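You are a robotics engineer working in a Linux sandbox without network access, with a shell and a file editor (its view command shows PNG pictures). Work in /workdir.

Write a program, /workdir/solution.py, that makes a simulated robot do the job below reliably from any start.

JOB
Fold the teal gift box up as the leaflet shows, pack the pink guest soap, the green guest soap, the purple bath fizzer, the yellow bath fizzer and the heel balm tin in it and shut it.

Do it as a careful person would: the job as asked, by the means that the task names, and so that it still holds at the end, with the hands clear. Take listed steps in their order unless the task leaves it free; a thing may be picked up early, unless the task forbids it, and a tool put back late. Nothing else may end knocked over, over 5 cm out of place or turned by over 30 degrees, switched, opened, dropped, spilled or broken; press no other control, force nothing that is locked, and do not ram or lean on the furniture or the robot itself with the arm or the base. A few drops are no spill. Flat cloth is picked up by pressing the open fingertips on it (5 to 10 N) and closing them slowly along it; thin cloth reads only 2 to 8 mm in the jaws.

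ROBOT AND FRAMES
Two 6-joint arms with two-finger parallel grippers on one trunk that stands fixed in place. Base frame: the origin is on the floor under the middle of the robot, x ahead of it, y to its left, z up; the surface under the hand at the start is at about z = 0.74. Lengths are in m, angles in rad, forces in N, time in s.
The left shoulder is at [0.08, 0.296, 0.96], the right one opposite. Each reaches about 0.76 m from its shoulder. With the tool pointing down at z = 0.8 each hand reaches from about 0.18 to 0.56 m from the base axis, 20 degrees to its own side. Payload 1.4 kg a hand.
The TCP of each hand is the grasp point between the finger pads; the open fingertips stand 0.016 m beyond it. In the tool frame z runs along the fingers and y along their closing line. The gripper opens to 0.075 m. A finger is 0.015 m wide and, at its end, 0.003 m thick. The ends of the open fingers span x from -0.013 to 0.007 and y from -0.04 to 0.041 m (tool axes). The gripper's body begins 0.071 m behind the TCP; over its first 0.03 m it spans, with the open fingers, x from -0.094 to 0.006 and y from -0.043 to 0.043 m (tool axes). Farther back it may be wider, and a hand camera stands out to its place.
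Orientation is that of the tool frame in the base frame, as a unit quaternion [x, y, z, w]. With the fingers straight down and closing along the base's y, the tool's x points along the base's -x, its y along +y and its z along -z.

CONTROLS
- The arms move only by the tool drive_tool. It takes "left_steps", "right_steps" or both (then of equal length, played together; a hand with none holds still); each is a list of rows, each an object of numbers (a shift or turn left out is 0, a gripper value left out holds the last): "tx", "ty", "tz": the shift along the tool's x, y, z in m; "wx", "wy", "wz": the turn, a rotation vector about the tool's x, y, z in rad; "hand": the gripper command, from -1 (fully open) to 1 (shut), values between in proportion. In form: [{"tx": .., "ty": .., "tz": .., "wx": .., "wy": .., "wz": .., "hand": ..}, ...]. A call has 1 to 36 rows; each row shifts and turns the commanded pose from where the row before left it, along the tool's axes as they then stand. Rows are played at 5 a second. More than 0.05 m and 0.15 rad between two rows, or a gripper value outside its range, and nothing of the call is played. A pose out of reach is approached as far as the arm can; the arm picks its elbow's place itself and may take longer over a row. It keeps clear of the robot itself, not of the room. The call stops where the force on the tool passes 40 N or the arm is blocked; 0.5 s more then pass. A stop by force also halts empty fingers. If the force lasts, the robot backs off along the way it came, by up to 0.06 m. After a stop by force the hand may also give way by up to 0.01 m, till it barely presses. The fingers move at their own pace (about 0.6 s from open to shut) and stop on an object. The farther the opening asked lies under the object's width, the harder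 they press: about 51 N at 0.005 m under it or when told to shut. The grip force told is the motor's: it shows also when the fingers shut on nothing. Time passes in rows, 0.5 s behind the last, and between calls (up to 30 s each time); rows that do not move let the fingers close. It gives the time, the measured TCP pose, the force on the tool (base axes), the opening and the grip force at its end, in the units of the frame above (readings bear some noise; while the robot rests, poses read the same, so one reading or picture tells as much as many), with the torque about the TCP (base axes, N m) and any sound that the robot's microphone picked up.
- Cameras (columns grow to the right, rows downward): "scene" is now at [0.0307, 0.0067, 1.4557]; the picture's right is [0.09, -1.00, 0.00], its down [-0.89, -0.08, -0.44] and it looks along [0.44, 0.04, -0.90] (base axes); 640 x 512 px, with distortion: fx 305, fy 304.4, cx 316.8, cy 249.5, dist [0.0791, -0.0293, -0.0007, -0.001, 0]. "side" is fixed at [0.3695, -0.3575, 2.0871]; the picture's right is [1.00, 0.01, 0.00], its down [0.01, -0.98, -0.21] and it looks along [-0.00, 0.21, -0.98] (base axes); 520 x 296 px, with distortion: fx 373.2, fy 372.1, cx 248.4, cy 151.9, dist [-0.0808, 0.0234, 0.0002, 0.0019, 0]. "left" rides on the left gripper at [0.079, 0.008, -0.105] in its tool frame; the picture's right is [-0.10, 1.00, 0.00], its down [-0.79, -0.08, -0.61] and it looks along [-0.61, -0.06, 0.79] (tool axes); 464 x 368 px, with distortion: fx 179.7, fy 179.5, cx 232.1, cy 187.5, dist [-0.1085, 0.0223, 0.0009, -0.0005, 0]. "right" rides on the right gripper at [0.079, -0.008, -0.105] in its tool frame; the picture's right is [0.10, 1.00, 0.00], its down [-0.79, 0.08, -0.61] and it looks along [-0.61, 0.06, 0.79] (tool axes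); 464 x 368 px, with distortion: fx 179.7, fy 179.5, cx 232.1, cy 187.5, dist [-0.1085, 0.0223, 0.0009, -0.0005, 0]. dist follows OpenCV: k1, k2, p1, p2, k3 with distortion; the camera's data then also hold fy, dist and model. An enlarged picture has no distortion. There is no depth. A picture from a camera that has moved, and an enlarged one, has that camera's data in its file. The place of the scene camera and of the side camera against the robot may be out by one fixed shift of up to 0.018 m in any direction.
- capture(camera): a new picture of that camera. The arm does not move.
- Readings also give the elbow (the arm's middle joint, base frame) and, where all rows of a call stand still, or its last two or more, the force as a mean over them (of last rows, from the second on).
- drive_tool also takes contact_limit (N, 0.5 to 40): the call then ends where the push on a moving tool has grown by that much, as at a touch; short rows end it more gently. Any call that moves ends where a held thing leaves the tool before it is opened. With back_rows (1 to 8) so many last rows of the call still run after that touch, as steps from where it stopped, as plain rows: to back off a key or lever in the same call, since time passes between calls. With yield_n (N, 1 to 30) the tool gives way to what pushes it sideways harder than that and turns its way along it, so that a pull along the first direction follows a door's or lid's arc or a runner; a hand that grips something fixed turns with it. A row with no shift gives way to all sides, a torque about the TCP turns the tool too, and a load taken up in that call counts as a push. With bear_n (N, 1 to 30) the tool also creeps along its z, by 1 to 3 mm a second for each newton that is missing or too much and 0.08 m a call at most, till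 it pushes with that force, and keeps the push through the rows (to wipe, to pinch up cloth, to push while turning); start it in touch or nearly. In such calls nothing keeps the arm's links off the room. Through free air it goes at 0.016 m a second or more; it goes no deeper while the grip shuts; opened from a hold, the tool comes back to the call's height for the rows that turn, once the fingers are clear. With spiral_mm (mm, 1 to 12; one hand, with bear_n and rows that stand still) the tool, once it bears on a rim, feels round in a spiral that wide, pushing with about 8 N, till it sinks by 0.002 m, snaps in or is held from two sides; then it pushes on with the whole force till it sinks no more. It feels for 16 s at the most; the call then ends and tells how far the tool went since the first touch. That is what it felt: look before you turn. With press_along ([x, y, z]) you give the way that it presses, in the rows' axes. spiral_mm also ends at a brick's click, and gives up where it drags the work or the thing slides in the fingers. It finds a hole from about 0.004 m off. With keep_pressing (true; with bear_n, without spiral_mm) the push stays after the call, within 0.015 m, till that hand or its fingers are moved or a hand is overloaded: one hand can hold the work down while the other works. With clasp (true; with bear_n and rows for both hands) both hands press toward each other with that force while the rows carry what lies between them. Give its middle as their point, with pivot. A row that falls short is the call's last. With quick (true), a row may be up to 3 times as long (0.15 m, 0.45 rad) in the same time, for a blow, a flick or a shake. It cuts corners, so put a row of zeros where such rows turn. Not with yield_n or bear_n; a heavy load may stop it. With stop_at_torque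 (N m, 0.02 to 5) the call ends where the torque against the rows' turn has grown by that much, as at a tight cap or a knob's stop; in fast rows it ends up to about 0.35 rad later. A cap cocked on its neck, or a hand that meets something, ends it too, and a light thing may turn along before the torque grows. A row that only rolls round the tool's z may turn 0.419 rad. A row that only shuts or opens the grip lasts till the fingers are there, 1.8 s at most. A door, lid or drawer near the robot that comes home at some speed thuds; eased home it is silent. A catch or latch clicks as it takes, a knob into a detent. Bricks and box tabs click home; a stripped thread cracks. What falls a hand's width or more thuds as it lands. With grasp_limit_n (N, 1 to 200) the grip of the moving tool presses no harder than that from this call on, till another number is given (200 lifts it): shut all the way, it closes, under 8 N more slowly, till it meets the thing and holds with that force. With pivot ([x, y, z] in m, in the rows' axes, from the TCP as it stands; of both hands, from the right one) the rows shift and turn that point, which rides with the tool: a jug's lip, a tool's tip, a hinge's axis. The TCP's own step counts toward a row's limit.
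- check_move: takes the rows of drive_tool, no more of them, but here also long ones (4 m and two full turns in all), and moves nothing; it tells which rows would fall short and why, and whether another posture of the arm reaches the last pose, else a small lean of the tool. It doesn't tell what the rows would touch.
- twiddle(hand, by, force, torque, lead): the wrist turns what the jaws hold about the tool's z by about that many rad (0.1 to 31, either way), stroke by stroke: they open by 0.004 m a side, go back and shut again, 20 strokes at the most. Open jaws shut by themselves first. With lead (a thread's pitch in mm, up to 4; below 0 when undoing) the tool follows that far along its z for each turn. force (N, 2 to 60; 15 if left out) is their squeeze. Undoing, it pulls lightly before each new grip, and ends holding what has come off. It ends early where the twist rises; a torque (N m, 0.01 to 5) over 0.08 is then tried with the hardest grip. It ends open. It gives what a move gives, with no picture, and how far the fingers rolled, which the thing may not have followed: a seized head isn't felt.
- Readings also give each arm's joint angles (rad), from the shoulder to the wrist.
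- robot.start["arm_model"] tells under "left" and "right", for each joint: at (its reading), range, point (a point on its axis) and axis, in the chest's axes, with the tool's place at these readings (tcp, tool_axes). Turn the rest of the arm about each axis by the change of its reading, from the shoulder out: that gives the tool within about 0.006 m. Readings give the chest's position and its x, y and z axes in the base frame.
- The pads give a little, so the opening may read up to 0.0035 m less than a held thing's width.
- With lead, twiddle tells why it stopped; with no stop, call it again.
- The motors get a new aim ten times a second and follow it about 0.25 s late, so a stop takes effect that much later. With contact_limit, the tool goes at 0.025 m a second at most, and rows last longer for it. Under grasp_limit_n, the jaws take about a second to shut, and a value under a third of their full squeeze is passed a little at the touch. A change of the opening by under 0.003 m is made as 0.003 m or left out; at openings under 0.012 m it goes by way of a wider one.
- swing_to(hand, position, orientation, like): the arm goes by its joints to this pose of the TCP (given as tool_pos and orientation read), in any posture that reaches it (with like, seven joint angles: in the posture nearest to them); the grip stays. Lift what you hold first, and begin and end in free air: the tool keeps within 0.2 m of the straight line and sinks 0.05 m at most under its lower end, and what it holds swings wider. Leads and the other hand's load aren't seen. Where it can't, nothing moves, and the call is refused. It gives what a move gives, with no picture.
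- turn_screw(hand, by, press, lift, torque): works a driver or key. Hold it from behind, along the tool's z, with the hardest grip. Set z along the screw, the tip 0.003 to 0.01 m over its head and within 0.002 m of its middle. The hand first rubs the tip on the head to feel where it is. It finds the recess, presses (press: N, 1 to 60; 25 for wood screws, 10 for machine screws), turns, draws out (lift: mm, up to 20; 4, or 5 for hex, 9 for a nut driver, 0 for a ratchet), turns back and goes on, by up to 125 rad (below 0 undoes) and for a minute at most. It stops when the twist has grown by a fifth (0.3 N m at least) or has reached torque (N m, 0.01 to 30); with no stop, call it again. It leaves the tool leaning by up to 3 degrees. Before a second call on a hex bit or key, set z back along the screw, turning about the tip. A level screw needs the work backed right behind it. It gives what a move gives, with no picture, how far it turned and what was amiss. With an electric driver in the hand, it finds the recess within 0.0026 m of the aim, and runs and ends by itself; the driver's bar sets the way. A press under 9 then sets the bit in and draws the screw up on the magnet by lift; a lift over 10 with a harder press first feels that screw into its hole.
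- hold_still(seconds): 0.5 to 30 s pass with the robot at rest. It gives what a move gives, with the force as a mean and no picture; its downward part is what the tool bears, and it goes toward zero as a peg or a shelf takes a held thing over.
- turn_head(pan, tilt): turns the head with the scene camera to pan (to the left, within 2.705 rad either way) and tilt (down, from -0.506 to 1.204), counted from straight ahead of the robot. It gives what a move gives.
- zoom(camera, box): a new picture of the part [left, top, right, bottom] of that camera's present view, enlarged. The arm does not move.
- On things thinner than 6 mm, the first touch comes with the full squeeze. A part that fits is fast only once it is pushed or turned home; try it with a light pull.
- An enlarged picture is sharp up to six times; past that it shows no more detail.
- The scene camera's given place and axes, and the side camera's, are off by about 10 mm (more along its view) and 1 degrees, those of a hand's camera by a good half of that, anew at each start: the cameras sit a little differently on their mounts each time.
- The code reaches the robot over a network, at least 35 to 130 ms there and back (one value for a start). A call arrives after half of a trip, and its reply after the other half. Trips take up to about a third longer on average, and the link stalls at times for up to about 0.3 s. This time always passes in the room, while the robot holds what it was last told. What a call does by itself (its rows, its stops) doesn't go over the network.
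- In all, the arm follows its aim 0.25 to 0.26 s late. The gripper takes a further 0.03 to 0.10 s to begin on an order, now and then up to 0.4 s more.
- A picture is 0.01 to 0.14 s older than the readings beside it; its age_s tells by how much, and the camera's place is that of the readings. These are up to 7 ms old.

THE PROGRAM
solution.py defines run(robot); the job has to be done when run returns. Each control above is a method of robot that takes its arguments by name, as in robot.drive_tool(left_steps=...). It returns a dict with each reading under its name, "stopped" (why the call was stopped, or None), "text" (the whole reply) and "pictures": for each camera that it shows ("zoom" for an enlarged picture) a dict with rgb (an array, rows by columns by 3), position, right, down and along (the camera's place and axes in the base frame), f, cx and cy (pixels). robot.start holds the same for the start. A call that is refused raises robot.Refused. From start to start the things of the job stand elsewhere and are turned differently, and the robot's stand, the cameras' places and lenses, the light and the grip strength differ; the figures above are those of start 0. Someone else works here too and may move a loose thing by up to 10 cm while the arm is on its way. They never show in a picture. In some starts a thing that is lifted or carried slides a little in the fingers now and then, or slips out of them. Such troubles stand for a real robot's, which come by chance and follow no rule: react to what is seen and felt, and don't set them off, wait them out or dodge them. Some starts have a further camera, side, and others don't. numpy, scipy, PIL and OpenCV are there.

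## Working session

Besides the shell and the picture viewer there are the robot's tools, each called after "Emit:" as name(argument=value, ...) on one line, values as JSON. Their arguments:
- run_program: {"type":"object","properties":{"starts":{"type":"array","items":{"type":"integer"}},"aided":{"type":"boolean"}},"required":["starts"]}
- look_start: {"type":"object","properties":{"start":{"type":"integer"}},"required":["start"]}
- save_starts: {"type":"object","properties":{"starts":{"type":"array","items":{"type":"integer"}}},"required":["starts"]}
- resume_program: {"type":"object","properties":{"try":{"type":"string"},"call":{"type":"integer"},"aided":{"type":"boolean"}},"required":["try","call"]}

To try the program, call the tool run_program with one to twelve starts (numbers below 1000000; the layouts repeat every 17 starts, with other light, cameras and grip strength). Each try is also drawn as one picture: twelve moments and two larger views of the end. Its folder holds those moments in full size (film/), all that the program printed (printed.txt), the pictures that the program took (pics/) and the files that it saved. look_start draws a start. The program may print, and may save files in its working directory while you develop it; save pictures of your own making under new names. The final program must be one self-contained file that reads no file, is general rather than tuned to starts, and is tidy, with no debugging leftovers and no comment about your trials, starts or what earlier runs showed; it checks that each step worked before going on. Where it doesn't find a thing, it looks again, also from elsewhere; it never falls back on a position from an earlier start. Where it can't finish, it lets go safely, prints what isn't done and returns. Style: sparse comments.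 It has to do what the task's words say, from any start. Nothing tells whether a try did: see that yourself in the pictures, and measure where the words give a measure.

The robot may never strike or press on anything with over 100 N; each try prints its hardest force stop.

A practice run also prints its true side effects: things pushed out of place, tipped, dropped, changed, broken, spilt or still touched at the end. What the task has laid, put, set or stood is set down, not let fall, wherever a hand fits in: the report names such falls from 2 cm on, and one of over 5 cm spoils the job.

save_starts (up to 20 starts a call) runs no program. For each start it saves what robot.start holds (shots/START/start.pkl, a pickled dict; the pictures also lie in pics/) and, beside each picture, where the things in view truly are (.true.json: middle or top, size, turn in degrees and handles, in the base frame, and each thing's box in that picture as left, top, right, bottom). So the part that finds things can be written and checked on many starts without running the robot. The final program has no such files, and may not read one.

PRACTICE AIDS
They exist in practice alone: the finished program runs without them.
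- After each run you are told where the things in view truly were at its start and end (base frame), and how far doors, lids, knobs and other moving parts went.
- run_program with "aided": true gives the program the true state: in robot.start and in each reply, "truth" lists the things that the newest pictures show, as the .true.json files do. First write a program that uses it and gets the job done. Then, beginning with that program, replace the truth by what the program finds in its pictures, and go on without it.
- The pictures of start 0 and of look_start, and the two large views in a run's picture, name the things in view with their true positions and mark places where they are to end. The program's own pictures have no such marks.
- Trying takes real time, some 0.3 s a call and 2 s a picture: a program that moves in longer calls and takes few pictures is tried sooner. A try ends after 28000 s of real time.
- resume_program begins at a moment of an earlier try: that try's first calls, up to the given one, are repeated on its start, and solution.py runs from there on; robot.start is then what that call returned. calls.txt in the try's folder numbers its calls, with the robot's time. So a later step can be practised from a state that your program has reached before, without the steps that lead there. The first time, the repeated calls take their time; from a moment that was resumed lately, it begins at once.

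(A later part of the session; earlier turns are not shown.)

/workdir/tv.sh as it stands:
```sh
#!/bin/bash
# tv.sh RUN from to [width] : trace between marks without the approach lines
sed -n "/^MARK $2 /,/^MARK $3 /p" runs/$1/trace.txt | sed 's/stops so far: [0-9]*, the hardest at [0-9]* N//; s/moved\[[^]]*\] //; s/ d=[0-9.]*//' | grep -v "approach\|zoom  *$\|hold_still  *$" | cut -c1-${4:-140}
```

View /tmp/sf.png

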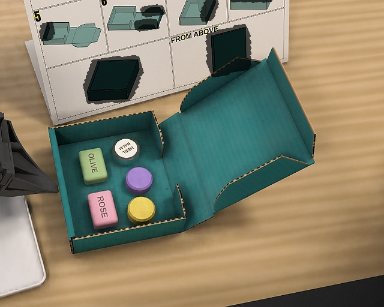

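Emit:
run_program(starts=[6,9,13,16,12,20], aided=true)

```text
start 6: the program ran to its end; ended at 1219 s after 643 calls; force stops 0; side effects: none; picture: runs/091_start6/film.png
truly, at the start (base frame, m): teal gift box middle [0.485, -0.113, 0.741], turned -159.0 degrees; pink guest soap middle [0.41, 0.22, 0.753], turned -87.0 degrees; teal gift box inside top [0.486, -0.114, 0.743], turned -159.0 degrees; green guest soap middle [0.492, 0.138, 0.753], turned -87.0 degrees; purple bath fizzer middle [0.41, 0.138, 0.753], turned -90.0 degrees; yellow bath fizzer middle [0.492, 0.22, 0.753], turned -90.0 degrees; heel balm tin middle [0.572, 0.18, 0.753], turned -90.0 degrees; teal gift box right front ear middle [0.337, -0.055, 0.741], turned to -0.0 degrees (shut 90.0, open 0.0); teal gift box right side middle [0.376, -0.155, 0.741], turned to 0.0 degrees (shut 90.0, open 0.0); teal gift box front wall middle [0.446, -0.013, 0.741], turned to -0.0 degrees (shut 90.0, open 0.0); teal gift box wall top middle [0.436, 0.014, 0.741], turned to -0.0 degrees (shut 90.0, open 0.0); teal gift box inner wall middle [0.425, 0.04, 0.741], turned to -0.0 degrees (shut 90.0, open 0.0); soap tray middle [0.49, 0.18, 0.745], turned -90.0 degrees; teal gift box right back ear middle [0.415, -0.255, 0.741], turned to 0.0 degrees (shut 90.0, open 0.0); teal gift box back wall middle [0.524, -0.213, 0.741], turned to -0.0 degrees (shut 90.0, open 0.0); teal gift box left front ear middle [0.555, 0.03, 0.741], turned to -0.0 degrees (shut 90.0, open 0.0)
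truly, at the end (base frame, m): teal gift box middle [0.388, 0.026, 0.741], turned 177.0 degrees; pink guest soap middle [0.355, 0.056, 0.752], turned -93.0 degrees; teal gift box inside top [0.388, 0.025, 0.743], turned 177.0 degrees; green guest soap middle [0.425, 0.052, 0.752], turned -93.0 degrees; purple bath fizzer middle [0.386, -0.008, 0.752], turned -79.0 degrees; yellow bath fizzer middle [0.337, 0.002, 0.752], turned -93.0 degrees; heel balm tin middle [0.434, -0.007, 0.752], turned -121.0 degrees; teal gift box wall top middle [0.392, 0.105, 0.793], turned to 85.9 degrees (shut 90.0, open 0.0); teal gift box right front ear middle [0.33, 0.108, 0.767], turned to 89.6 degrees (shut 90.0, open 0.0); teal gift box front wall middle [0.392, 0.108, 0.767], turned to 89.4 degrees (shut 90.0, open 0.0); soap tray middle [0.492, 0.189, 0.745], turned -93.0 degrees; teal gift box inner wall middle [0.392, 0.101, 0.768], turned to 93.3 degrees (shut 90.0, open 0.0); teal gift box lid flap middle [0.392, 0.096, 0.769], turned to 86.5 degrees (shut 90.0, open 0.0); teal gift box left front ear middle [0.455, 0.101, 0.767], turned to 89.6 degrees (shut 90.0, open 0.0); teal gift box right side middle [0.296, 0.031, 0.767], turned to 89.4 degrees (shut 90.0, open 0.0); teal gift box right lid wing middle [0.305, 0.027, 0.772], turned to 101.3 degrees (shut 90.0, open 0.0)
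truly, parts that move: teal gift box right front ear turns from 90 (shut) to 0 (open) degrees: -0 at the start, -3.9 to 149.8 on the way, 89.6 at the end; teal gift box right side turns from 90 (shut) to 0 (open) degrees: 0 at the start, 0 to 137.7 on the way, 89.4 at the end; teal gift box front wall turns from 90 (shut) to 0 (open) degrees: -0 at the start, -0.2 to 91.6 on the way, 89.4 at the end; teal gift box wall top turns from 90 (shut) to 0 (open) degrees: -0 at the start, -0.4 to 94.3 on the way, 85.9 at the end; teal gift box inner wall turns from 90 (shut) to 0 (open) degrees: -0 at the start, -0 to 107.6 on the way, 93.3 at the end; teal gift box right back ear turns from 90 (shut) to 0 (open) degrees: 0 at the start, -4 to 147.9 on the way, 89.4 at the end; teal gift box back wall turns from 90 (shut) to 0 (open) degrees: -0 at the start, -0.2 to 90.5 on the way, 86.5 at the end; teal gift box left front ear turns from 90 (shut) to 0 (open) degrees: -0 at the start, -14.1 to 150.4 on the way, 89.6 at the end
1@61 2@62 3@175 4@222 5@264 6@276 7@441 8@486 9@596 10@640 11@643

start 9: the program ran to its end; ended at 533 s after 296 calls; force stops 2, the hardest at 40 N; side effects: none; picture: runs/091_start9/film.png
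truly, at the start (base frame, m): teal gift box middle [0.463, -0.099, 0.741], turned -150.0 degrees; pink guest soap middle [0.41, 0.27, 0.753], turned -87.0 degrees; teal gift box inside top [0.464, -0.1, 0.743], turned -150.0 degrees; green guest soap middle [0.492, 0.188, 0.753], turned -87.0 degrees; purple bath fizzer middle [0.41, 0.188, 0.753], turned -90.0 degrees; yellow bath fizzer middle [0.492, 0.27, 0.753], turned -90.0 degrees; heel balm tin middle [0.572, 0.23, 0.753], turned -90.0 degrees; soap tray middle [0.49, 0.23, 0.745], turned -90.0 degrees; teal gift box right front ear middle [0.308, -0.064, 0.741], turned to -0.0 degrees (shut 90.0, open 0.0); teal gift box right side middle [0.361, -0.157, 0.741], turned to 0.0 degrees (shut 90.0, open 0.0); teal gift box wall top middle [0.395, 0.019, 0.741], turned to -0.0 degrees (shut 90.0, open 0.0); teal gift box inner wall middle [0.381, 0.044, 0.741], turned to -0.0 degrees (shut 90.0, open 0.0); teal gift box front wall middle [0.409, -0.006, 0.741], turned to -0.0 degrees (shut 90.0, open 0.0); teal gift box left front ear middle [0.511, 0.053, 0.741], turned to -0.0 degrees (shut 90.0, open 0.0); teal gift box right back ear middle [0.415, -0.25, 0.741], turned to 0.0 degrees (shut 90.0, open 0.0); teal gift box back wall middle [0.516, -0.192, 0.741], turned to -0.0 degrees (shut 90.0, open 0.0)
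truly, at the end (base frame, m): teal gift box middle [0.391, -0.191, 0.741], turned 179.0 degrees; pink guest soap middle [0.41, 0.27, 0.753], turned -87.0 degrees; teal gift box inside top [0.391, -0.192, 0.743], turned 179.0 degrees; green guest soap middle [0.492, 0.188, 0.753], turned -87.0 degrees; yellow bath fizzer middle [0.492, 0.27, 0.753], turned -90.0 degrees; heel balm tin middle [0.572, 0.23, 0.753], turned -90.0 degrees; teal gift box wall top middle [0.393, -0.112, 0.793], turned to 74.4 degrees (shut 90.0, open 0.0); teal gift box right front ear middle [0.33, -0.111, 0.768], turned to 89.7 degrees (shut 90.0, open 0.0); teal gift box inner wall middle [0.393, -0.116, 0.769], turned to 104.5 degrees (shut 90.0, open 0.0); teal gift box front wall middle [0.393, -0.109, 0.767], turned to 89.7 degrees (shut 90.0, open 0.0); teal gift box left front ear middle [0.456, -0.114, 0.768], turned to 89.6 degrees (shut 90.0, open 0.0); teal gift box right side middle [0.299, -0.189, 0.767], turned to 88.5 degrees (shut 90.0, open 0.0); teal gift box left side middle [0.483, -0.193, 0.767], turned to 88.5 degrees (shut 90.0, open 0.0); teal gift box left back ear middle [0.453, -0.272, 0.768], turned to 86.1 degrees (shut 90.0, open 0.0); teal gift box right back ear middle [0.326, -0.269, 0.768], turned to 85.9 degrees (shut 90.0, open 0.0); teal gift box back wall middle [0.389, -0.298, 0.742], turned to 0.0 degrees (shut 90.0, open 0.0)
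truly, parts that move: teal gift box right front ear turns from 90 (shut) to 0 (open) degrees: -0 at the start, -2.8 to 149 on the way, 89.7 at the end; teal gift box right side turns from 90 (shut) to 0 (open) degrees: 0 at the start, 0 to 136.5 on the way, 88.5 at the end; teal gift box wall top turns from 90 (shut) to 0 (open) degrees: -0 at the start, -0.4 to 91.6 on the way, 74.4 at the end; teal gift box inner wall turns from 90 (shut) to 0 (open) degrees: -0 at the start, -0 to 107.1 on the way, 104.5 at the end; teal gift box front wall turns from 90 (shut) to 0 (open) degrees: -0 at the start, -0.1 to 91.5 on the way, 89.7 at the end; teal gift box left front ear turns from 90 (shut) to 0 (open) degrees: -0 at the start, -15.9 to 147.5 on the way, 89.6 at the end; teal gift box right back ear turns from 90 (shut) to 0 (open) degrees: 0 at the start, -2.9 to 148.6 on the way, 85.9 at the end; teal gift box back wall turns from 90 (shut) to 0 (open) degrees: -0 at the start, -1 to 1.6 on the way, 0 at the end
1@67 2@68 3@168 4@224 5@280 GAVE UP 296 Stuck('the tabs do not click into their slots')

start 13: the program ran to its end; ended at 1121 s after 569 calls; force stops 0; side effects: none; picture: runs/091_start13/film.png
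truly, at the start (base frame, m): teal gift box middle [0.317, -0.194, 0.741], turned -158.0 degrees; pink guest soap middle [0.26, 0.17, 0.753], turned -87.0 degrees; teal gift box inside top [0.318, -0.195, 0.743], turned -158.0 degrees; green guest soap middle [0.342, 0.088, 0.753], turned -87.0 degrees; purple bath fizzer middle [0.26, 0.088, 0.753], turned -90.0 degrees; yellow bath fizzer middle [0.342, 0.17, 0.753], turned -90.0 degrees; heel balm tin middle [0.422, 0.13, 0.753], turned -90.0 degrees; soap tray middle [0.34, 0.13, 0.745], turned -90.0 degrees; teal gift box wall top middle [0.265, -0.068, 0.741], turned to -0.0 degrees (shut 90.0, open 0.0); teal gift box front wall middle [0.276, -0.095, 0.741], turned to -0.0 degrees (shut 90.0, open 0.0); teal gift box inner wall middle [0.255, -0.042, 0.741], turned to -0.0 degrees (shut 90.0, open 0.0); teal gift box right front ear middle [0.168, -0.139, 0.741], turned to -0.0 degrees (shut 90.0, open 0.0); teal gift box left front ear middle [0.385, -0.05, 0.741], turned to -0.0 degrees (shut 90.0, open 0.0); teal gift box right side middle [0.209, -0.238, 0.741], turned to 0.0 degrees (shut 90.0, open 0.0); teal gift box left side middle [0.426, -0.149, 0.741], turned to 0.0 degrees (shut 90.0, open 0.0); teal gift box back wall middle [0.358, -0.293, 0.741], turned to -0.0 degrees (shut 90.0, open 0.0)
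truly, at the end (base frame, m): teal gift box middle [0.399, -0.06, 0.741], turned 179.0 degrees; pink guest soap middle [0.364, -0.03, 0.752], turned -90.0 degrees; teal gift box inside top [0.399, -0.062, 0.743], turned 179.0 degrees; green guest soap middle [0.433, -0.032, 0.752], turned -92.0 degrees; purple bath fizzer middle [0.397, -0.096, 0.752], turned -62.0 degrees; yellow bath fizzer middle [0.347, -0.085, 0.752], turned -90.0 degrees; heel balm tin middle [0.447, -0.087, 0.752], turned -90.0 degrees; teal gift box back wall middle [0.397, -0.143, 0.767], turned to 86.6 degrees (shut 90.0, open 0.0); teal gift box left back ear middle [0.46, -0.14, 0.767], turned to 89.4 degrees (shut 90.0, open 0.0); teal gift box right back ear middle [0.334, -0.137, 0.767], turned to 89.4 degrees (shut 90.0, open 0.0); gift box leaflet middle [0.651, -0.231, 0.873], turned -78.0 degrees; teal gift box lid middle [0.399, -0.069, 0.807], turned to 82.7 degrees (shut 90.0, open 0.0); teal gift box left lid wing middle [0.482, -0.064, 0.788], turned to 101.7 degrees (shut 90.0, open 0.0); soap tray middle [0.34, 0.13, 0.745], turned -90.0 degrees; teal gift box right lid wing middle [0.312, -0.061, 0.788], turned to 90.9 degrees (shut 90.0, open 0.0); teal gift box left side middle [0.49, -0.062, 0.767], turned to 90.5 degrees (shut 90.0, open 0.0)
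truly, parts that move: teal gift box wall top turns from 90 (shut) to 0 (open) degrees: -0 at the start, -1.2 to 100.9 on the way, 89 at the end; teal gift box front wall turns from 90 (shut) to 0 (open) degrees: -0 at the start, -0.1 to 91 on the way, 89.4 at the end; teal gift box inner wall turns from 90 (shut) to 0 (open) degrees: -0 at the start, -0 to 108.5 on the way, 90.2 at the end; teal gift box right front ear turns from 90 (shut) to 0 (open) degrees: -0 at the start, -21.2 to 148.8 on the way, 89.6 at the end; teal gift box left front ear turns from 90 (shut) to 0 (open) degrees: -0 at the start, -13.2 to 148.6 on the way, 89.6 at the end; teal gift box right side turns from 90 (shut) to 0 (open) degrees: 0 at the start, 0 to 145.9 on the way, 89.2 at the end; teal gift box left side turns from 90 (shut) to 0 (open) degrees: 0 at the start, 0 to 142.5 on the way, 90.5 at the end; teal gift box back wall turns from 90 (shut) to 0 (open) degrees: -0 at the start, -0.4 to 90.5 on the way, 86.6 at the end
1@61 2@62 3@164 4@209 5@251 6@264 7@415 8@442 9@533 10@566 11@569

start 16: the program ran to its end; ended at 1024 s after 546 calls; force stops 0; side effects: none; picture: runs/091_start16/film.png
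truly, at the start (base frame, m): teal gift box middle [0.395, -0.282, 0.741], turned 162.0 degrees; pink guest soap middle [0.309, 0.175, 0.753], turned -89.0 degrees; teal gift box inside top [0.395, -0.284, 0.743], turned 162.0 degrees; green guest soap middle [0.388, 0.089, 0.753], turned -89.0 degrees; purple bath fizzer middle [0.306, 0.093, 0.753], turned -92.0 degrees; yellow bath fizzer middle [0.391, 0.171, 0.753], turned -92.0 degrees; heel balm tin middle [0.469, 0.128, 0.753], turned -92.0 degrees; soap tray middle [0.387, 0.131, 0.745], turned -92.0 degrees; teal gift box right front ear middle [0.316, -0.144, 0.741], turned to -0.0 degrees (shut 90.0, open 0.0); teal gift box right side middle [0.284, -0.246, 0.741], turned to 0.0 degrees (shut 90.0, open 0.0); teal gift box inner wall middle [0.445, -0.125, 0.741], turned to -0.0 degrees (shut 90.0, open 0.0); teal gift box wall top middle [0.437, -0.152, 0.741], turned to -0.0 degrees (shut 90.0, open 0.0); teal gift box front wall middle [0.428, -0.18, 0.741], turned to -0.0 degrees (shut 90.0, open 0.0); teal gift box right back ear middle [0.252, -0.348, 0.741], turned to 0.0 degrees (shut 90.0, open 0.0); teal gift box back wall middle [0.363, -0.384, 0.741], turned to -0.0 degrees (shut 90.0, open 0.0); teal gift box left front ear middle [0.539, -0.215, 0.741], turned to -0.0 degrees (shut 90.0, open 0.0)
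truly, at the end (base frame, m): teal gift box middle [0.396, -0.079, 0.741], turned 179.0 degrees; pink guest soap middle [0.36, -0.053, 0.752], turned -90.0 degrees; teal gift box inside top [0.396, -0.081, 0.743], turned 179.0 degrees; purple bath fizzer middle [0.394, -0.117, 0.752], turned -92.0 degrees; yellow bath fizzer middle [0.345, -0.107, 0.752], turned -91.0 degrees; heel balm tin middle [0.445, -0.107, 0.752], turned -92.0 degrees; soap tray middle [0.387, 0.131, 0.745], turned -92.0 degrees; teal gift box right front ear middle [0.335, 0.0, 0.767], turned to 89.6 degrees (shut 90.0, open 0.0); teal gift box wall top middle [0.397, -0.001, 0.793], turned to 87.9 degrees (shut 90.0, open 0.0); teal gift box front wall middle [0.397, 0.002, 0.767], turned to 89.4 degrees (shut 90.0, open 0.0); teal gift box inner wall middle [0.397, -0.005, 0.768], turned to 91.3 degrees (shut 90.0, open 0.0); yellow t-shirt middle [0.659, 0.35, 0.782], its own corners (two of the hem, then the upper outer ends) [[0.659, 0.423, 0.745], [0.673, 0.35, 0.745], [0.566, 0.296, 0.745], [0.744, 0.399, 0.745]], the middle of its top edge [0.65, 0.27, 0.751], 19% lying open; teal gift box lid flap middle [0.397, -0.009, 0.769], turned to 86.3 degrees (shut 90.0, open 0.0); small washing basket middle [0.66, 0.35, 0.782], turned -180.0 degrees; teal gift box left front ear middle [0.459, -0.002, 0.767], turned to 89.6 degrees (shut 90.0, open 0.0)
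truly, parts that move: teal gift box right front ear turns from 90 (shut) to 0 (open) degrees: -0 at the start, -21 to 149.9 on the way, 89.6 at the end; teal gift box right side turns from 90 (shut) to 0 (open) degrees: 0 at the start, 0 to 145.8 on the way, 89.2 at the end; teal gift box inner wall turns from 90 (shut) to 0 (open) degrees: -0 at the start, -0 to 108.1 on the way, 91.3 at the end; teal gift box wall top turns from 90 (shut) to 0 (open) degrees: -0 at the start, -0.5 to 97.5 on the way, 87.9 at the end; teal gift box front wall turns from 90 (shut) to 0 (open) degrees: -0 at the start, -0.1 to 90.9 on the way, 89.4 at the end; teal gift box right back ear turns from 90 (shut) to 0 (open) degrees: 0 at the start, -21.2 to 148.1 on the way, 89.4 at the end; teal gift box back wall turns from 90 (shut) to 0 (open) degrees: -0 at the start, -0.4 to 90.5 on the way, 86.5 at the end; teal gift box left front ear turns from 90 (shut) to 0 (open) degrees: -0 at the start, -18.6 to 148.3 on the way, 89.6 at the end
1@61 2@62 3@154 4@201 5@241 6@254 7@394 8@418 9@500 10@543 11@546

start 12: the program ran to its end; ended at 1088 s after 580 calls; force stops 0; side effects: none; picture: runs/091_start12/film.png
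truly, at the start (base frame, m): teal gift box middle [0.471, -0.276, 0.741], turned 179.0 degrees; pink guest soap middle [0.41, 0.12, 0.753], turned -87.0 degrees; teal gift box inside top [0.471, -0.278, 0.743], turned 179.0 degrees; green guest soap middle [0.492, 0.038, 0.753], turned -87.0 degrees; purple bath fizzer middle [0.41, 0.038, 0.753], turned -90.0 degrees; yellow bath fizzer middle [0.492, 0.12, 0.753], turned -90.0 degrees; heel balm tin middle [0.572, 0.08, 0.753], turned -90.0 degrees; teal gift box right front ear middle [0.356, -0.167, 0.741], turned to -0.0 degrees (shut 90.0, open 0.0); teal gift box right side middle [0.354, -0.275, 0.741], turned to 0.0 degrees (shut 90.0, open 0.0); teal gift box front wall middle [0.473, -0.169, 0.741], turned to -0.0 degrees (shut 90.0, open 0.0); teal gift box right back ear middle [0.352, -0.381, 0.741], turned to 0.0 degrees (shut 90.0, open 0.0); teal gift box wall top middle [0.473, -0.14, 0.741], turned to -0.0 degrees (shut 90.0, open 0.0); teal gift box inner wall middle [0.474, -0.112, 0.741], turned to -0.0 degrees (shut 90.0, open 0.0); teal gift box back wall middle [0.469, -0.384, 0.741], turned to -0.0 degrees (shut 90.0, open 0.0); teal gift box left front ear middle [0.59, -0.171, 0.741], turned to -0.0 degrees (shut 90.0, open 0.0); teal gift box left side middle [0.588, -0.278, 0.741], turned to 0.0 degrees (shut 90.0, open 0.0)
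truly, at the end (base frame, m): teal gift box middle [0.396, -0.093, 0.741], turned -180.0 degrees; pink guest soap middle [0.359, -0.065, 0.752], turned -89.0 degrees; teal gift box inside top [0.396, -0.094, 0.743], turned -180.0 degrees; green guest soap middle [0.428, -0.064, 0.752], turned -89.0 degrees; purple bath fizzer middle [0.394, -0.128, 0.752], turned -86.0 degrees; yellow bath fizzer middle [0.341, -0.118, 0.752], turned -89.0 degrees; heel balm tin middle [0.442, -0.116, 0.752], turned -88.0 degrees; teal gift box wall top middle [0.395, -0.014, 0.793], turned to 89.3 degrees (shut 90.0, open 0.0); teal gift box front wall middle [0.395, -0.011, 0.767], turned to 89.4 degrees (shut 90.0, open 0.0); teal gift box inner wall middle [0.395, -0.018, 0.767], turned to 89.9 degrees (shut 90.0, open 0.0); teal gift box right front ear middle [0.333, -0.015, 0.767], turned to 89.6 degrees (shut 90.0, open 0.0); teal gift box left front ear middle [0.457, -0.014, 0.767], turned to 89.6 degrees (shut 90.0, open 0.0); soap tray middle [0.451, 0.101, 0.745], turned -90.0 degrees; teal gift box right side middle [0.304, -0.093, 0.767], turned to 89.3 degrees (shut 90.0, open 0.0); teal gift box left side middle [0.487, -0.092, 0.767], turned to 90.3 degrees (shut 90.0, open 0.0); teal gift box lid middle [0.397, -0.21, 0.855], turned to 42.6 degrees (shut 90.0, open 0.0)
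truly, parts that move: teal gift box right front ear turns from 90 (shut) to 0 (open) degrees: -0 at the start, -15.1 to 150.6 on the way, 89.6 at the end; teal gift box right side turns from 90 (shut) to 0 (open) degrees: 0 at the start, 0 to 143.4 on the way, 89.3 at the end; teal gift box front wall turns from 90 (shut) to 0 (open) degrees: -0 at the start, -0.1 to 91.1 on the way, 89.4 at the end; teal gift box right back ear turns from 90 (shut) to 0 (open) degrees: 0 at the start, -15.4 to 148.7 on the way, 89.4 at the end; teal gift box wall top turns from 90 (shut) to 0 (open) degrees: -0 at the start, -0.4 to 97.2 on the way, 89.3 at the end; teal gift box inner wall turns from 90 (shut) to 0 (open) degrees: -0 at the start, -0 to 105.3 on the way, 89.9 at the end; teal gift box back wall turns from 90 (shut) to 0 (open) degrees: -0 at the start, -0.3 to 90.5 on the way, 47.1 at the end; teal gift box left front ear turns from 90 (shut) to 0 (open) degrees: -0 at the start, -19 to 149.7 on the way, 89.6 at the end
1@61 2@68 3@168 4@213 5@255 6@268 7@410 8@435 9@520 GAVE UP 580 Stuck('the flap does not go in behind the inner wall')

start 20: the program ran to its end; ended at 1101 s after 552 calls; force stops 0; side effects: none; picture: runs/091_start20/film.png
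truly, at the start (base frame, m): teal gift box middle [0.299, -0.21, 0.741], turned 177.0 degrees; pink guest soap middle [0.466, 0.097, 0.753], turned 99.0 degrees; teal gift box inside top [0.299, -0.212, 0.743], turned 177.0 degrees; green guest soap middle [0.376, 0.17, 0.753], turned 99.0 degrees; purple bath fizzer middle [0.458, 0.179, 0.753], turned 96.0 degrees; yellow bath fizzer middle [0.385, 0.089, 0.753], turned 96.0 degrees; heel balm tin middle [0.301, 0.12, 0.753], turned 96.0 degrees; teal gift box front wall middle [0.305, -0.103, 0.741], turned to -0.0 degrees (shut 90.0, open 0.0); teal gift box wall top middle [0.307, -0.074, 0.741], turned to -0.0 degrees (shut 90.0, open 0.0); teal gift box inner wall middle [0.309, -0.046, 0.741], turned to -0.0 degrees (shut 90.0, open 0.0); teal gift box left front ear middle [0.422, -0.11, 0.741], turned to -0.0 degrees (shut 90.0, open 0.0); teal gift box right front ear middle [0.189, -0.096, 0.741], turned to -0.0 degrees (shut 90.0, open 0.0); teal gift box left side middle [0.416, -0.217, 0.741], turned to 0.0 degrees (shut 90.0, open 0.0); teal gift box right side middle [0.182, -0.203, 0.741], turned to 0.0 degrees (shut 90.0, open 0.0); teal gift box back wall middle [0.293, -0.317, 0.741], turned to -0.0 degrees (shut 90.0, open 0.0); teal gift box left back ear middle [0.41, -0.324, 0.741], turned to 0.0 degrees (shut 90.0, open 0.0)
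truly, at the end (base frame, m): teal gift box middle [0.398, -0.078, 0.741], turned -179.0 degrees; pink guest soap middle [0.358, -0.05, 0.752], turned 92.0 degrees; teal gift box inside top [0.398, -0.08, 0.743], turned -179.0 degrees; green guest soap middle [0.433, -0.049, 0.752], turned 91.0 degrees; purple bath fizzer middle [0.397, -0.114, 0.752], turned 96.0 degrees; yellow bath fizzer middle [0.35, -0.106, 0.752], turned 96.0 degrees; heel balm tin middle [0.451, -0.105, 0.752], turned 112.0 degrees; soap tray middle [0.383, 0.129, 0.745], turned 96.0 degrees; yellow t-shirt middle [0.609, 0.349, 0.782], its own corners (two of the hem, then the upper outer ends) [[0.609, 0.423, 0.745], [0.623, 0.35, 0.745], [0.516, 0.296, 0.745], [0.694, 0.399, 0.745]], the middle of its top edge [0.6, 0.27, 0.751], 19% lying open; small washing basket middle [0.61, 0.35, 0.782], turned 180.0 degrees; teal gift box wall top middle [0.397, 0.0, 0.793], turned to 89.1 degrees (shut 90.0, open 0.0); teal gift box front wall middle [0.397, 0.004, 0.767], turned to 89.4 degrees (shut 90.0, open 0.0); teal gift box inner wall middle [0.397, -0.004, 0.768], turned to 90.1 degrees (shut 90.0, open 0.0); teal gift box lid flap middle [0.397, -0.008, 0.768], turned to 86.0 degrees (shut 90.0, open 0.0); teal gift box left front ear middle [0.459, 0.001, 0.767], turned to 89.6 degrees (shut 90.0, open 0.0); teal gift box right back ear middle [0.336, -0.158, 0.767], turned to 89.5 degrees (shut 90.0, open 0.0)
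truly, parts that move: teal gift box front wall turns from 90 (shut) to 0 (open) degrees: -0 at the start, -0.1 to 91.3 on the way, 89.4 at the end; teal gift box wall top turns from 90 (shut) to 0 (open) degrees: -0 at the start, -1.2 to 97.1 on the way, 89.1 at the end; teal gift box inner wall turns from 90 (shut) to 0 (open) degrees: -0 at the start, -0 to 107.1 on the way, 90.1 at the end; teal gift box left front ear turns from 90 (shut) to 0 (open) degrees: -0 at the start, -10.2 to 149.2 on the way, 89.6 at the end; teal gift box right front ear turns from 90 (shut) to 0 (open) degrees: -0 at the start, -20.8 to 150.3 on the way, 89.6 at the end; teal gift box left side turns from 90 (shut) to 0 (open) degrees: 0 at the start, 0 to 141.1 on the way, 90.4 at the end; teal gift box right side turns from 90 (shut) to 0 (open) degrees: 0 at the start, 0 to 145.8 on the way, 89.5 at the end; teal gift box back wall turns from 90 (shut) to 0 (open) degrees: -0 at the start, -0.3 to 90.5 on the way, 86.2 at the end
1@61 2@62 3@159 4@211 5@254 6@267 7@397 8@421 9@506 10@549 11@552
```

```bash
cd /workdir; echo --9; ./tv.sh 091_start9 4 7 150 | tail -42; echo --13; ./tv.sh 091_start13 9 11 170 | tail -14
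```

```text
--9
#234 crease_top  l -9,160,21 e=1,0,3 F=-1,1,1 w=2.3/34 inner=33 top=6 
#235 crease_top  l -6,151,49 e=4,1,1 F=-2,2,3 w=2.3/34 front=28 inner=22 top=1 
#236 crease_top  l -11,126,28 e=-1,-1,6 F=-2,3,4 w=3.6/32 front=30 inner=8 top=12 
#237 crease_top  l -10,133,13 e=0,1,5 F=1,2,12 w=3.2/30 front=3 inner=18 nfe=90 top=92 
#239 crease_top  l -9,120,45 e=1,12,0 F=-1,6,1 w=2.5/31 front=43 inner=11 nfe=86 top=66 
#241 crease_top  l -9,112,105 e=1,5,-4 F=-1,2,-2 w=29.6/0 front=18 inner=20 top=51 
   fit 407,-194,-3 err[ 0.9 -2.3  0.4] mis=0.000 ns81 fs84? inner24/20 ffe84? nfe79/86 fbe88? nbe89/86 front14/18
#247 roll_over  l -12,118,36 e=-2,18,5 F=1,-1,0 w=75.0/0 [389,-186,-2 t0]  stopped in row 6 (left hand): the force on the tool passed its limit at 40 
#248 release  l -15,136,89 e=1,-2,-3 F=1,-0,-1 w=75.0/0  
#249 release  r -7,-51,67 e=-7,0,-7 F=1,1,-1 w=16.0/0 [390,-188,-2 t0]  
   fit 408,-195,-3 err[ 0.9 -1.7  0.4] mis=0.000 ns80 fs85 inner25/20 ffe83 nfe83/86 fbe95/86? nbe88 front13/18
#254 hold_base  r 1,-45,17 e=1,0,3 F=-1,-1,1 w=0.0/43  
#255 hold_base  r 1,-46,8 e=1,-1,4 F=-1,-1,28 w=0.0/43  
#260 roll_over  l -5,101,36 e=5,1,5 F=-2,4,4 w=75.0/0  
#261 roll_over  l -8,84,54 e=2,3,-9 F=-0,1,-5 w=75.0/0 front=41 
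#262 roll_over  l -8,80,55 e=2,9,-12 F=-2,6,-4 w=75.0/0 front=50 
#263 roll_over  l -8,62,62 e=2,2,-5 F=1,5,-6 w=75.0/0 front=87 ffe=90 nfe=92 
#264 roll_over  l -8,67,56 e=2,3,-2 F=3,5,-2 w=52.5/3 front=92 ffe=102 nfe=98 top=49 
#265 roll_over  l -9,68,54 e=1,3,2 F=2,4,-0 w=44.3/1 [390,-188,-1 t0] inner=34 
#266 roll_over  l -9,66,54 e=1,2,8 F=-0,5,6 w=41.4/0 inner=40 ffe=99 
#267 roll_over  l -9,64,53 e=1,-1,13 F=-3,7,10 w=41.2/0 inner=49 ns=83 
#268 roll_over  l -12,66,29 e=-2,-0,-3 F=1,-0,5 w=35.7/0 front=90 inner=61 ffe=92 nfe=92 ns=88 top=79 
#269 roll_over  l -17,70,10 e=-7,-0,-16 F=1,1,6 w=27.1/1 inner=69 ffe=90 nfe=90 top=90 
#270 roll_over  l -17,83,9 e=-7,5,-8 F=-3,4,-1 w=8.4/55 [390,-187,-1 t0] inner=106 top=74 
#271 roll_over  l -18,81,12 e=-8,3,-4 F=-5,9,3 w=9.0/55 [390,-187,-2 t1]  
#272 roll_over  l -16,82,10 e=-6,4,-6 F=4,-7,1 w=8.8/55 [390,-187,-2 t0]  
#273 roll_over  l -18,81,13 e=-8,3,-3 F=-5,8,3 w=9.0/55 [390,-188,-2 t2] back=2 
#274 roll_over  l -16,80,12 e=-6,2,-4 F=-0,1,2 w=8.6/55 [391,-189,-1 t0]  stopped in row 2 (left hand): the force on the tool passed its limit at 40 N
#275 release  l -27,82,67 e=-0,3,-8 F=-3,5,0 w=24.8/0 back=-0 inner=105 fs=88 
#276 release  r -7,-52,66 e=-7,1,-8 F=-1,-0,-1 w=16.0/0 [391,-191,-1 t0]  
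   fit 409,-198,-2 err[ 1.5 -1.8 -0.4] mis=0.000 ns87 fs95/88 inner71/104? ffe83/90? nfe87/90? fbe99/86? nbe72/86 front82/90
#278 release  l -39,87,123 e=-0,4,-8 F=0,0,-2 w=40.7/0  
#279 release  r -21,-58,119 e=-7,2,-9 F=2,-0,-2 w=31.9/0  
MARK 5 280 t 508.4
#283 release  r -16,-22,148 e=-2,-7,-23 F=4,-2,-10 w=16.0/0  
   fit 409,-198,-2 err[ 1.2 -2.2 -0.2] mis=0.000 ns88 fs79/88 inner73/104? ffe83/90? nfe89? fbe97/86 nbe73/86 front82/90
#287 release  r 34,51,161 e=2,3,-19 F=-1,-3,-7 w=16.0/0  the left forearm leant on something, up to 5 N
   fit 409,-196,-2 err[ 0.8 -0.6 -0.1] mis=0.000 ns88 fs88 inner72/104? ffe86/90? nfe93/90? fbe86 nbe87 front89
#291 release  r 27,52,171 e=4,2,-24 F=2,-6,-11 w=16.0/0  the left forearm leant on something, up to 6 N
   fit 409,-197,-2 err[ 1.2 -0.7 -0.2] mis=0.000 ns87 fs89 inner73/104? ffe85/90 nfe94/90? fbe87 nbe87 front88
   fit 409,-197,-2 err[ 1.2 -0.7 -0.2] mis=0.000 ns87 fs89 inner73/104? ffe85/90? nfe94/90? fbe87 nbe87 front88
GAVE UP Stuck('the tabs do not click into their slots')
--13
#555 tuck_flap  l -12,54,139 e=-2,3,-0 F=0,0,2 w=49.2/0 lid=55 flap=70 
#556 tuck_flap  r 0,-85,44 e=0,0,2 F=2,-2,-0 w=0.0/42 [400,-76,0 t0] fbe=90 flap=73 nbe=90 
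#557 tuck_flap  l -12,44,122 e=-2,-2,4 F=-4,5,2 w=49.4/0 r 0,-85,43 e=0,0,1 F=1,-1,2 w=0.0/42 flap=96 
#558 tuck_flap  l -12,38,108 e=-2,-4,6 F=-2,4,1 w=49.6/1 r 0,-85,43 e=0,0,1 F=0,-3,1 w=0.0/42 [400,-75,0 t0] lid=61 flap=113 
#559 tuck_flap  l -12,39,102 e=-2,-4,5 F=-3,6,2 w=49.6/1 lid=63 flap=115 
#560 tuck_flap  l -12,41,91 e=-2,-3,2 F=-1,3,2 w=49.6/1 lid=68 
#561 tuck_flap  l -12,45,75 e=-2,-1,1 F=-1,1,2 w=49.2/0 lid=74 
#562 tuck_flap  l -12,46,66 e=-2,1,1 F=-1,3,2 w=49.2/2 lid=79 flap=110 
#563 tuck_flap  l -11,56,66 e=-1,-3,2 F=-0,0,0 w=72.0/0 r 0,-85,42 e=0,1,0 F=-1,-1,0 w=0.0/41 [399,-60,-1 t0] back=87 lid=83 flap=92 
#564 tuck_flap  l -9,257,141 e=1,2,-1 F=-3,-0,-2 w=72.0/0 r -2,-276,101 e=-2,4,1 F=-2,2,0 w=0.0/41  
   fit 406,-67,-1 err[ 1.3  0.4 -0.4] mis=0.011 fbe87/89? nbe86/89? fw103? nw92? flap68/92 back87 lid94/83
MARK 10 566 t 1116.9
#567 find_tray  l -110,417,200 e=0,1,-0 F=-1,-0,-0 w=30.2/0  
MARK 11 569 t 1121.1
```

```bash
cd /workdir; echo --12; ./tv.sh 091_start12 9 11 170 | head -24
```

```text
--12
MARK 9 520 t 999.3
#525 bring_lid_over  l -10,86,46 e=-0,1,2 F=-1,1,-0 w=0.0/42  
#530 get_behind  r -1,-247,93 e=-1,-1,-2 F=3,-2,-1 w=0.0/42  
#531 bring_lid_over  r 0,-142,174 e=0,1,-4 F=-0,0,-1 w=0.0/42 lid=3 
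#532 bring_lid_over  r -0,-76,182 e=-0,2,-3 F=4,-2,-1 w=0.0/42 lid=6 
#533 bring_lid_over  r -1,-42,171 e=-1,0,-1 F=0,-1,1 w=0.0/42 lid=20 
#534 bring_lid_over  r -0,-16,153 e=-0,1,1 F=3,-1,2 w=0.0/42 lid=35 
#535 bring_lid_over  r -0,4,118 e=-0,-0,0 F=-2,-1,2 w=0.0/43 lid=55 
   fit 424,-101,1 err[ 0.9  1.9 -0.2] mis=0.000 fbe86? nbe85? fw105/102? nw103? flap59 back90/41 lid54
#537 bring_lid_over  l -8,125,52 e=2,0,-3 F=2,-1,-2 w=0.0/42  
#538 tuck_flap  l -10,55,153 e=-0,0,0 F=0,1,1 w=48.9/0 back=90 
#539 tuck_flap  l -11,51,139 e=-1,1,0 F=1,1,2 w=48.9/0 lid=56 flap=74 
#540 tuck_flap  r -0,-85,41 e=-0,-0,-1 F=2,-0,-0 w=0.0/42 fbe=90 nbe=90 
#541 tuck_flap  l -11,43,122 e=-1,-3,4 F=-1,4,3 w=49.0/0 r -0,-85,41 e=-0,-0,-1 F=1,-2,-0 w=0.0/43 lid=59 flap=100 
#542 tuck_flap  l -10,39,105 e=-0,-3,3 F=-1,3,1 w=49.0/0 r -0,-85,41 e=-0,-0,-1 F=-2,-3,0 w=0.0/42 lid=64 flap=117 
#543 tuck_flap  l -9,38,101 e=1,-5,4 F=3,-1,2 w=49.0/1  
#544 tuck_flap  l -9,38,94 e=1,-7,5 F=2,1,3 w=49.0/1 flap=118 
#545 tuck_flap  l -9,37,80 e=1,-8,5 F=0,1,3 w=49.2/2 lid=71 flap=124 
#546 tuck_flap  l -9,41,66 e=1,-5,2 F=-2,3,3 w=49.3/2 lid=79 
#547 tuck_flap  l -8,49,68 e=2,-10,4 F=2,-3,2 w=72.1/0 r 1,-85,42 e=1,1,-0 F=-1,1,-1 w=0.0/43 [396,-81,0 t0] back=86 lid=82 flap=92 
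#548 tuck_flap  l -7,254,142 e=3,-1,-1 F=2,-1,0 w=72.3/0 r 1,-278,101 e=1,2,1 F=-1,2,0 w=0.0/42 [396,-80,0 t0] back=47 lid=43 flap=70 
   fit 424,-94,1 err[1.5 1.9 0. ] mis=0.017 fbe85/89 nbe85/89 fw80/102 nw96/102 flap108/70 back24/47 lid68/43
   fit 423,-95,0 err[ 0.9  1.1 -0.6] mis=0.000 fbe86/89 nbe85/89 fw104 nw102 flap68/70 back50/47 lid39/43
#556 bring_lid_over  l -11,85,44 e=-1,0,0 F=-1,2,1 w=0.0/42  
```

```bash
cd /workdir; ./tv.sh 091_start6 6 8 175 | sed 's/fbe[0-9/?]* nbe[0-9/?]* //' | tail -32; grep -n "\[3[0-9]*,-\?[0-9]*," runs/091_start6/trace.txt | tail -5 | cut -c1-150
```

```text
#407 lift  r -33,-314,7 e=2,-4,5 F=-2,2,22 w=51.5/0  
#408 lift  r -31,-312,8 e=4,-2,5 F=-0,-6,22 w=42.1/15 [383,-163,7 t0]  
#409 lift  r -31,-302,26 e=4,-1,3 F=-3,-4,23 w=39.0/16 flap=58 
#410 lift  r -37,-313,71 e=-2,-1,-3 F=-1,1,-0 w=51.5/0 flap=25 
   fit 381,-177,7 err[ 0.5 -0.1 -0.3] mis=0.000 fw100 nw102 flap24
#417 wedge  r -33,-310,6 e=2,-3,3 F=4,-3,5 w=55.4/0  
#418 wedge  r -32,-308,10 e=3,-1,7 F=-1,0,5 w=30.2/9 [383,-164,7 t0] flap=32 
#419 wedge  r -32,-295,25 e=3,-1,7 F=-2,1,22 w=30.7/12 [384,-164,7 t0] flap=90 
#420 wedge  r -36,-301,70 e=-1,-0,-4 F=0,-0,-2 w=55.6/0 [383,-159,7 t0] flap=47 
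   fit 381,-173,7 err[ 0.5 -0.5 -0.1] mis=0.000 fw102 nw101 flap42/47
#426 bend_over  r -35,-314,23 e=-0,-1,2 F=-1,0,0 w=28.6/0  
#427 bend_over  r -34,-294,34 e=1,-3,3 F=1,-2,1 w=2.3/24 [382,-162,7 t0] flap=80 
#428 bend_over  r -34,-281,34 e=1,-3,3 F=1,-1,6 w=2.3/25 [382,-161,7 t0] flap=103 
#430 bend_over  r -36,-299,77 e=-1,0,-3 F=-2,3,-0 w=30.4/0 [382,-158,7 t0] flap=59 
   fit 380,-172,7 err[ 0.3 -0.1  0. ] mis=0.000 fw101 nw102 flap57
#437 slide  r 93,-21,27 e=-1,-1,0 F=0,0,-0 w=2.3/32 [381,-158,7 t3]  
   fit 392,-89,-2 err[ 0.4  1.2 -0. ] mis=0.000 fw101? nw101 flap57?
MARK 7 441 t 844.7
   fit 392,-89,-2 err[ 0.4  1.  -0.2] mis=0.000 fw102 nw100 flap57? back2 lid0
#450 hold_front  l -29,75,35 e=1,-3,3 F=2,-3,9 w=8.8/41 [396,-79,-2 t0] inner=90 
#452 release  l -63,95,63 e=-21,18,-33 F=0,-0,-1 w=25.0/0 [389,-61,-2 t0] top=89 
   fit 386,-74,-2 err[ 0.1  0.6 -0.2] mis=0.000 fw103 nw101 flap57? back1 lid0
#460 hold_front  l -30,76,35 e=0,-2,3 F=-4,2,10 w=8.8/41 [389,-65,-2 t0] inner=92 
#466 lift_lid  r -24,-303,28 e=1,-3,-0 F=-1,-1,-0 w=2.6/24  
#468 release  l -64,95,64 e=-20,20,-31 F=0,-1,-3 w=25.0/0 [389,-15,-2 t11] lid=5 flap=65 top=87 
   fit 387,-21,-2 err[1.2 0.9 0.2] mis=0.000 fw100 nw102 flap56/59 back11/-0 lid4
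#474 hold_front  l -29,75,34 e=1,-3,2 F=-0,-1,10 w=8.8/41 [390,-13,-3 t0]  
#479 lift_lid  r -26,-291,73 e=-1,-2,-0 F=-2,-1,0 w=2.3/24 flap=57 
#481 release  l -66,94,67 e=-23,20,-27 F=0,1,-2 w=25.0/0 [389,11,-2 t5] lid=7 flap=56 
   fit 391,4,1 err[5.3 6.5 2.6] mis=0.002 fw95/102 nw107/102 flap62/58 back29/-0 lid21/6
#484 release  l -78,71,129 e=-1,-2,-1 F=0,-0,-1 w=40.8/0  
MARK 8 486 t 935.3
581:#513 pick  l 12,132,10 e=1,0,1 F=-1,0,1 w=39.0/11 [389,10,-3 t0]  
684:#607 bring_lid_over  r -1,-143,174 e=-1,-0,-4 F=-0,-1,-2 w=0.0/44 [388,12,-2 t6] lid=10 
685:#608 bring_lid_over  r -2,-77,183 e=-2,1,-1 F=-3,-2,-1 w=0.0/44 [388,15,-3 t0]  
696:#618 tuck_flap  r -0,-86,43 e=-0,-1,1 F=3,0,-0 w=0.0/44 [388,16,-3 t0] nbe=90 
703:#625 tuck_flap  l -9,53,66 e=1,-7,1 F=-1,-0,0 w=72.0/0 r 1,-86,43 e=1,0,1 F=-1,1,1 w=0.0/44 [388,26,-3 t0] back=86 lid=82 flap=92 
```

```bash
cd /workdir; for s in 6 16 20; do echo -- $s; ./tv.sh 091_start$s 9 10 175 | sed 's/fbe[0-9/?]* nbe[0-9/?]* //; s/ r [-0-9,]* e=[^ ]* F=[^ ]* w=0.0[^ ]*//' | grep -A14 "flap=\(9[5-9]\|10\)" | grep -v "^--" | head -14 | cut -c1-110; done
```

```text
-- 6
#619 tuck_flap  l -9,42,121 e=1,-4,3 F=-2,3,1 w=49.1/0 lid=56 flap=97 
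#620 tuck_flap  l -10,37,105 e=0,-4,3 F=-2,4,2 w=49.4/0 lid=61 flap=114 
#621 tuck_flap  l -9,38,101 e=1,-5,4 F=0,2,2 w=49.4/1 lid=63 
#622 tuck_flap  l -9,40,90 e=1,-4,1 F=-1,3,1 w=49.4/1 lid=67 
#623 tuck_flap  l -10,41,78 e=0,-4,3 F=0,2,2 w=49.1/1 lid=71 
#624 tuck_flap  l -10,44,66 e=-0,-1,1 F=1,2,3 w=49.4/2 lid=78 
#625 tuck_flap  l -9,53,66 e=1,-7,1 F=-1,-0,0 w=72.0/0 [388,26,-3 t0] back=86 lid=82 flap=92 
#626 tuck_flap  l -10,256,139 e=0,0,-3 F=-0,-1,-1 w=72.0/0  
   fit 385,14,-3 err[ 0.9  2.3 -0.1] mis=0.000 fw101? nw103? flap77/92 back86 lid81
#632 press_lid  lid=85 
#633 press_lid  lid=92 flap=88 
#634 press_lid   
#635 press_lid   
#637 press_lid   
-- 16
#522 tuck_flap  l -10,44,124 e=-0,-3,6 F=-0,4,1 w=49.5/0 lid=58 flap=96 
#523 tuck_flap  l -10,39,108 e=-0,-3,6 F=-2,5,2 w=49.5/1 lid=64 flap=114 
#524 tuck_flap  l -10,40,103 e=-0,-3,6 F=1,3,3 w=49.5/1 lid=66 flap=115 
#525 tuck_flap  l -10,43,91 e=-0,-2,2 F=0,3,2 w=49.5/1 lid=71 
#526 tuck_flap  l -10,46,73 e=0,0,-2 F=1,3,2 w=49.5/1 lid=78 flap=112 
#527 tuck_flap  l -10,46,65 e=0,0,0 F=0,2,1 w=49.5/1 lid=81 
#528 tuck_flap  l -9,54,68 e=1,-5,3 F=-1,1,2 w=72.3/1 [396,-79,-1 t0] back=87 flap=93 
#529 tuck_flap  l -8,255,143 e=2,-0,0 F=1,-1,-0 w=72.3/0  
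   fit 430,-72,0 err[ 2.4  0.4 -0. ] mis=0.000 fw102? nw96? flap79/92 back86 lid81
#535 press_lid  lid=86 
#536 press_lid  lid=91 flap=88 
#537 press_lid   
#538 press_lid  lid=93 flap=86 
#540 press_lid   
-- 20
#527 tuck_flap  l -11,43,122 e=-1,-3,4 F=-1,4,1 w=49.5/0 flap=96 
#528 tuck_flap  l -11,37,106 e=-1,-4,3 F=-1,4,2 w=49.6/1 lid=62 flap=116 
#529 tuck_flap  l -11,38,100 e=-1,-5,3 F=1,0,3 w=49.6/1 lid=65 
#530 tuck_flap  l -11,40,92 e=-1,-4,3 F=-1,2,2 w=49.6/1 lid=68 
#531 tuck_flap  l -10,44,74 e=-0,-1,-1 F=-0,3,1 w=49.2/1 lid=75 flap=113 
#532 tuck_flap  l -10,45,67 e=-0,-1,3 F=-1,3,3 w=49.3/2 lid=78 flap=112 
#533 tuck_flap  l -7,54,67 e=3,-5,2 F=-2,2,2 w=72.2/1 [398,-78,1 t0] back=88 lid=80 flap=94 
#534 tuck_flap  l -7,255,141 e=3,-1,-1 F=4,-2,1 w=72.1/0 back=86 flap=92 
   fit 406,-88,0 err[-0.3  1.5  0.3] mis=0.000 fw96? nw95/98? flap94 back87 lid78
#541 press_lid  lid=86 
#542 press_lid  lid=92 flap=88 
#543 press_lid   
#544 press_lid  lid=94 
#546 press_lid   
```

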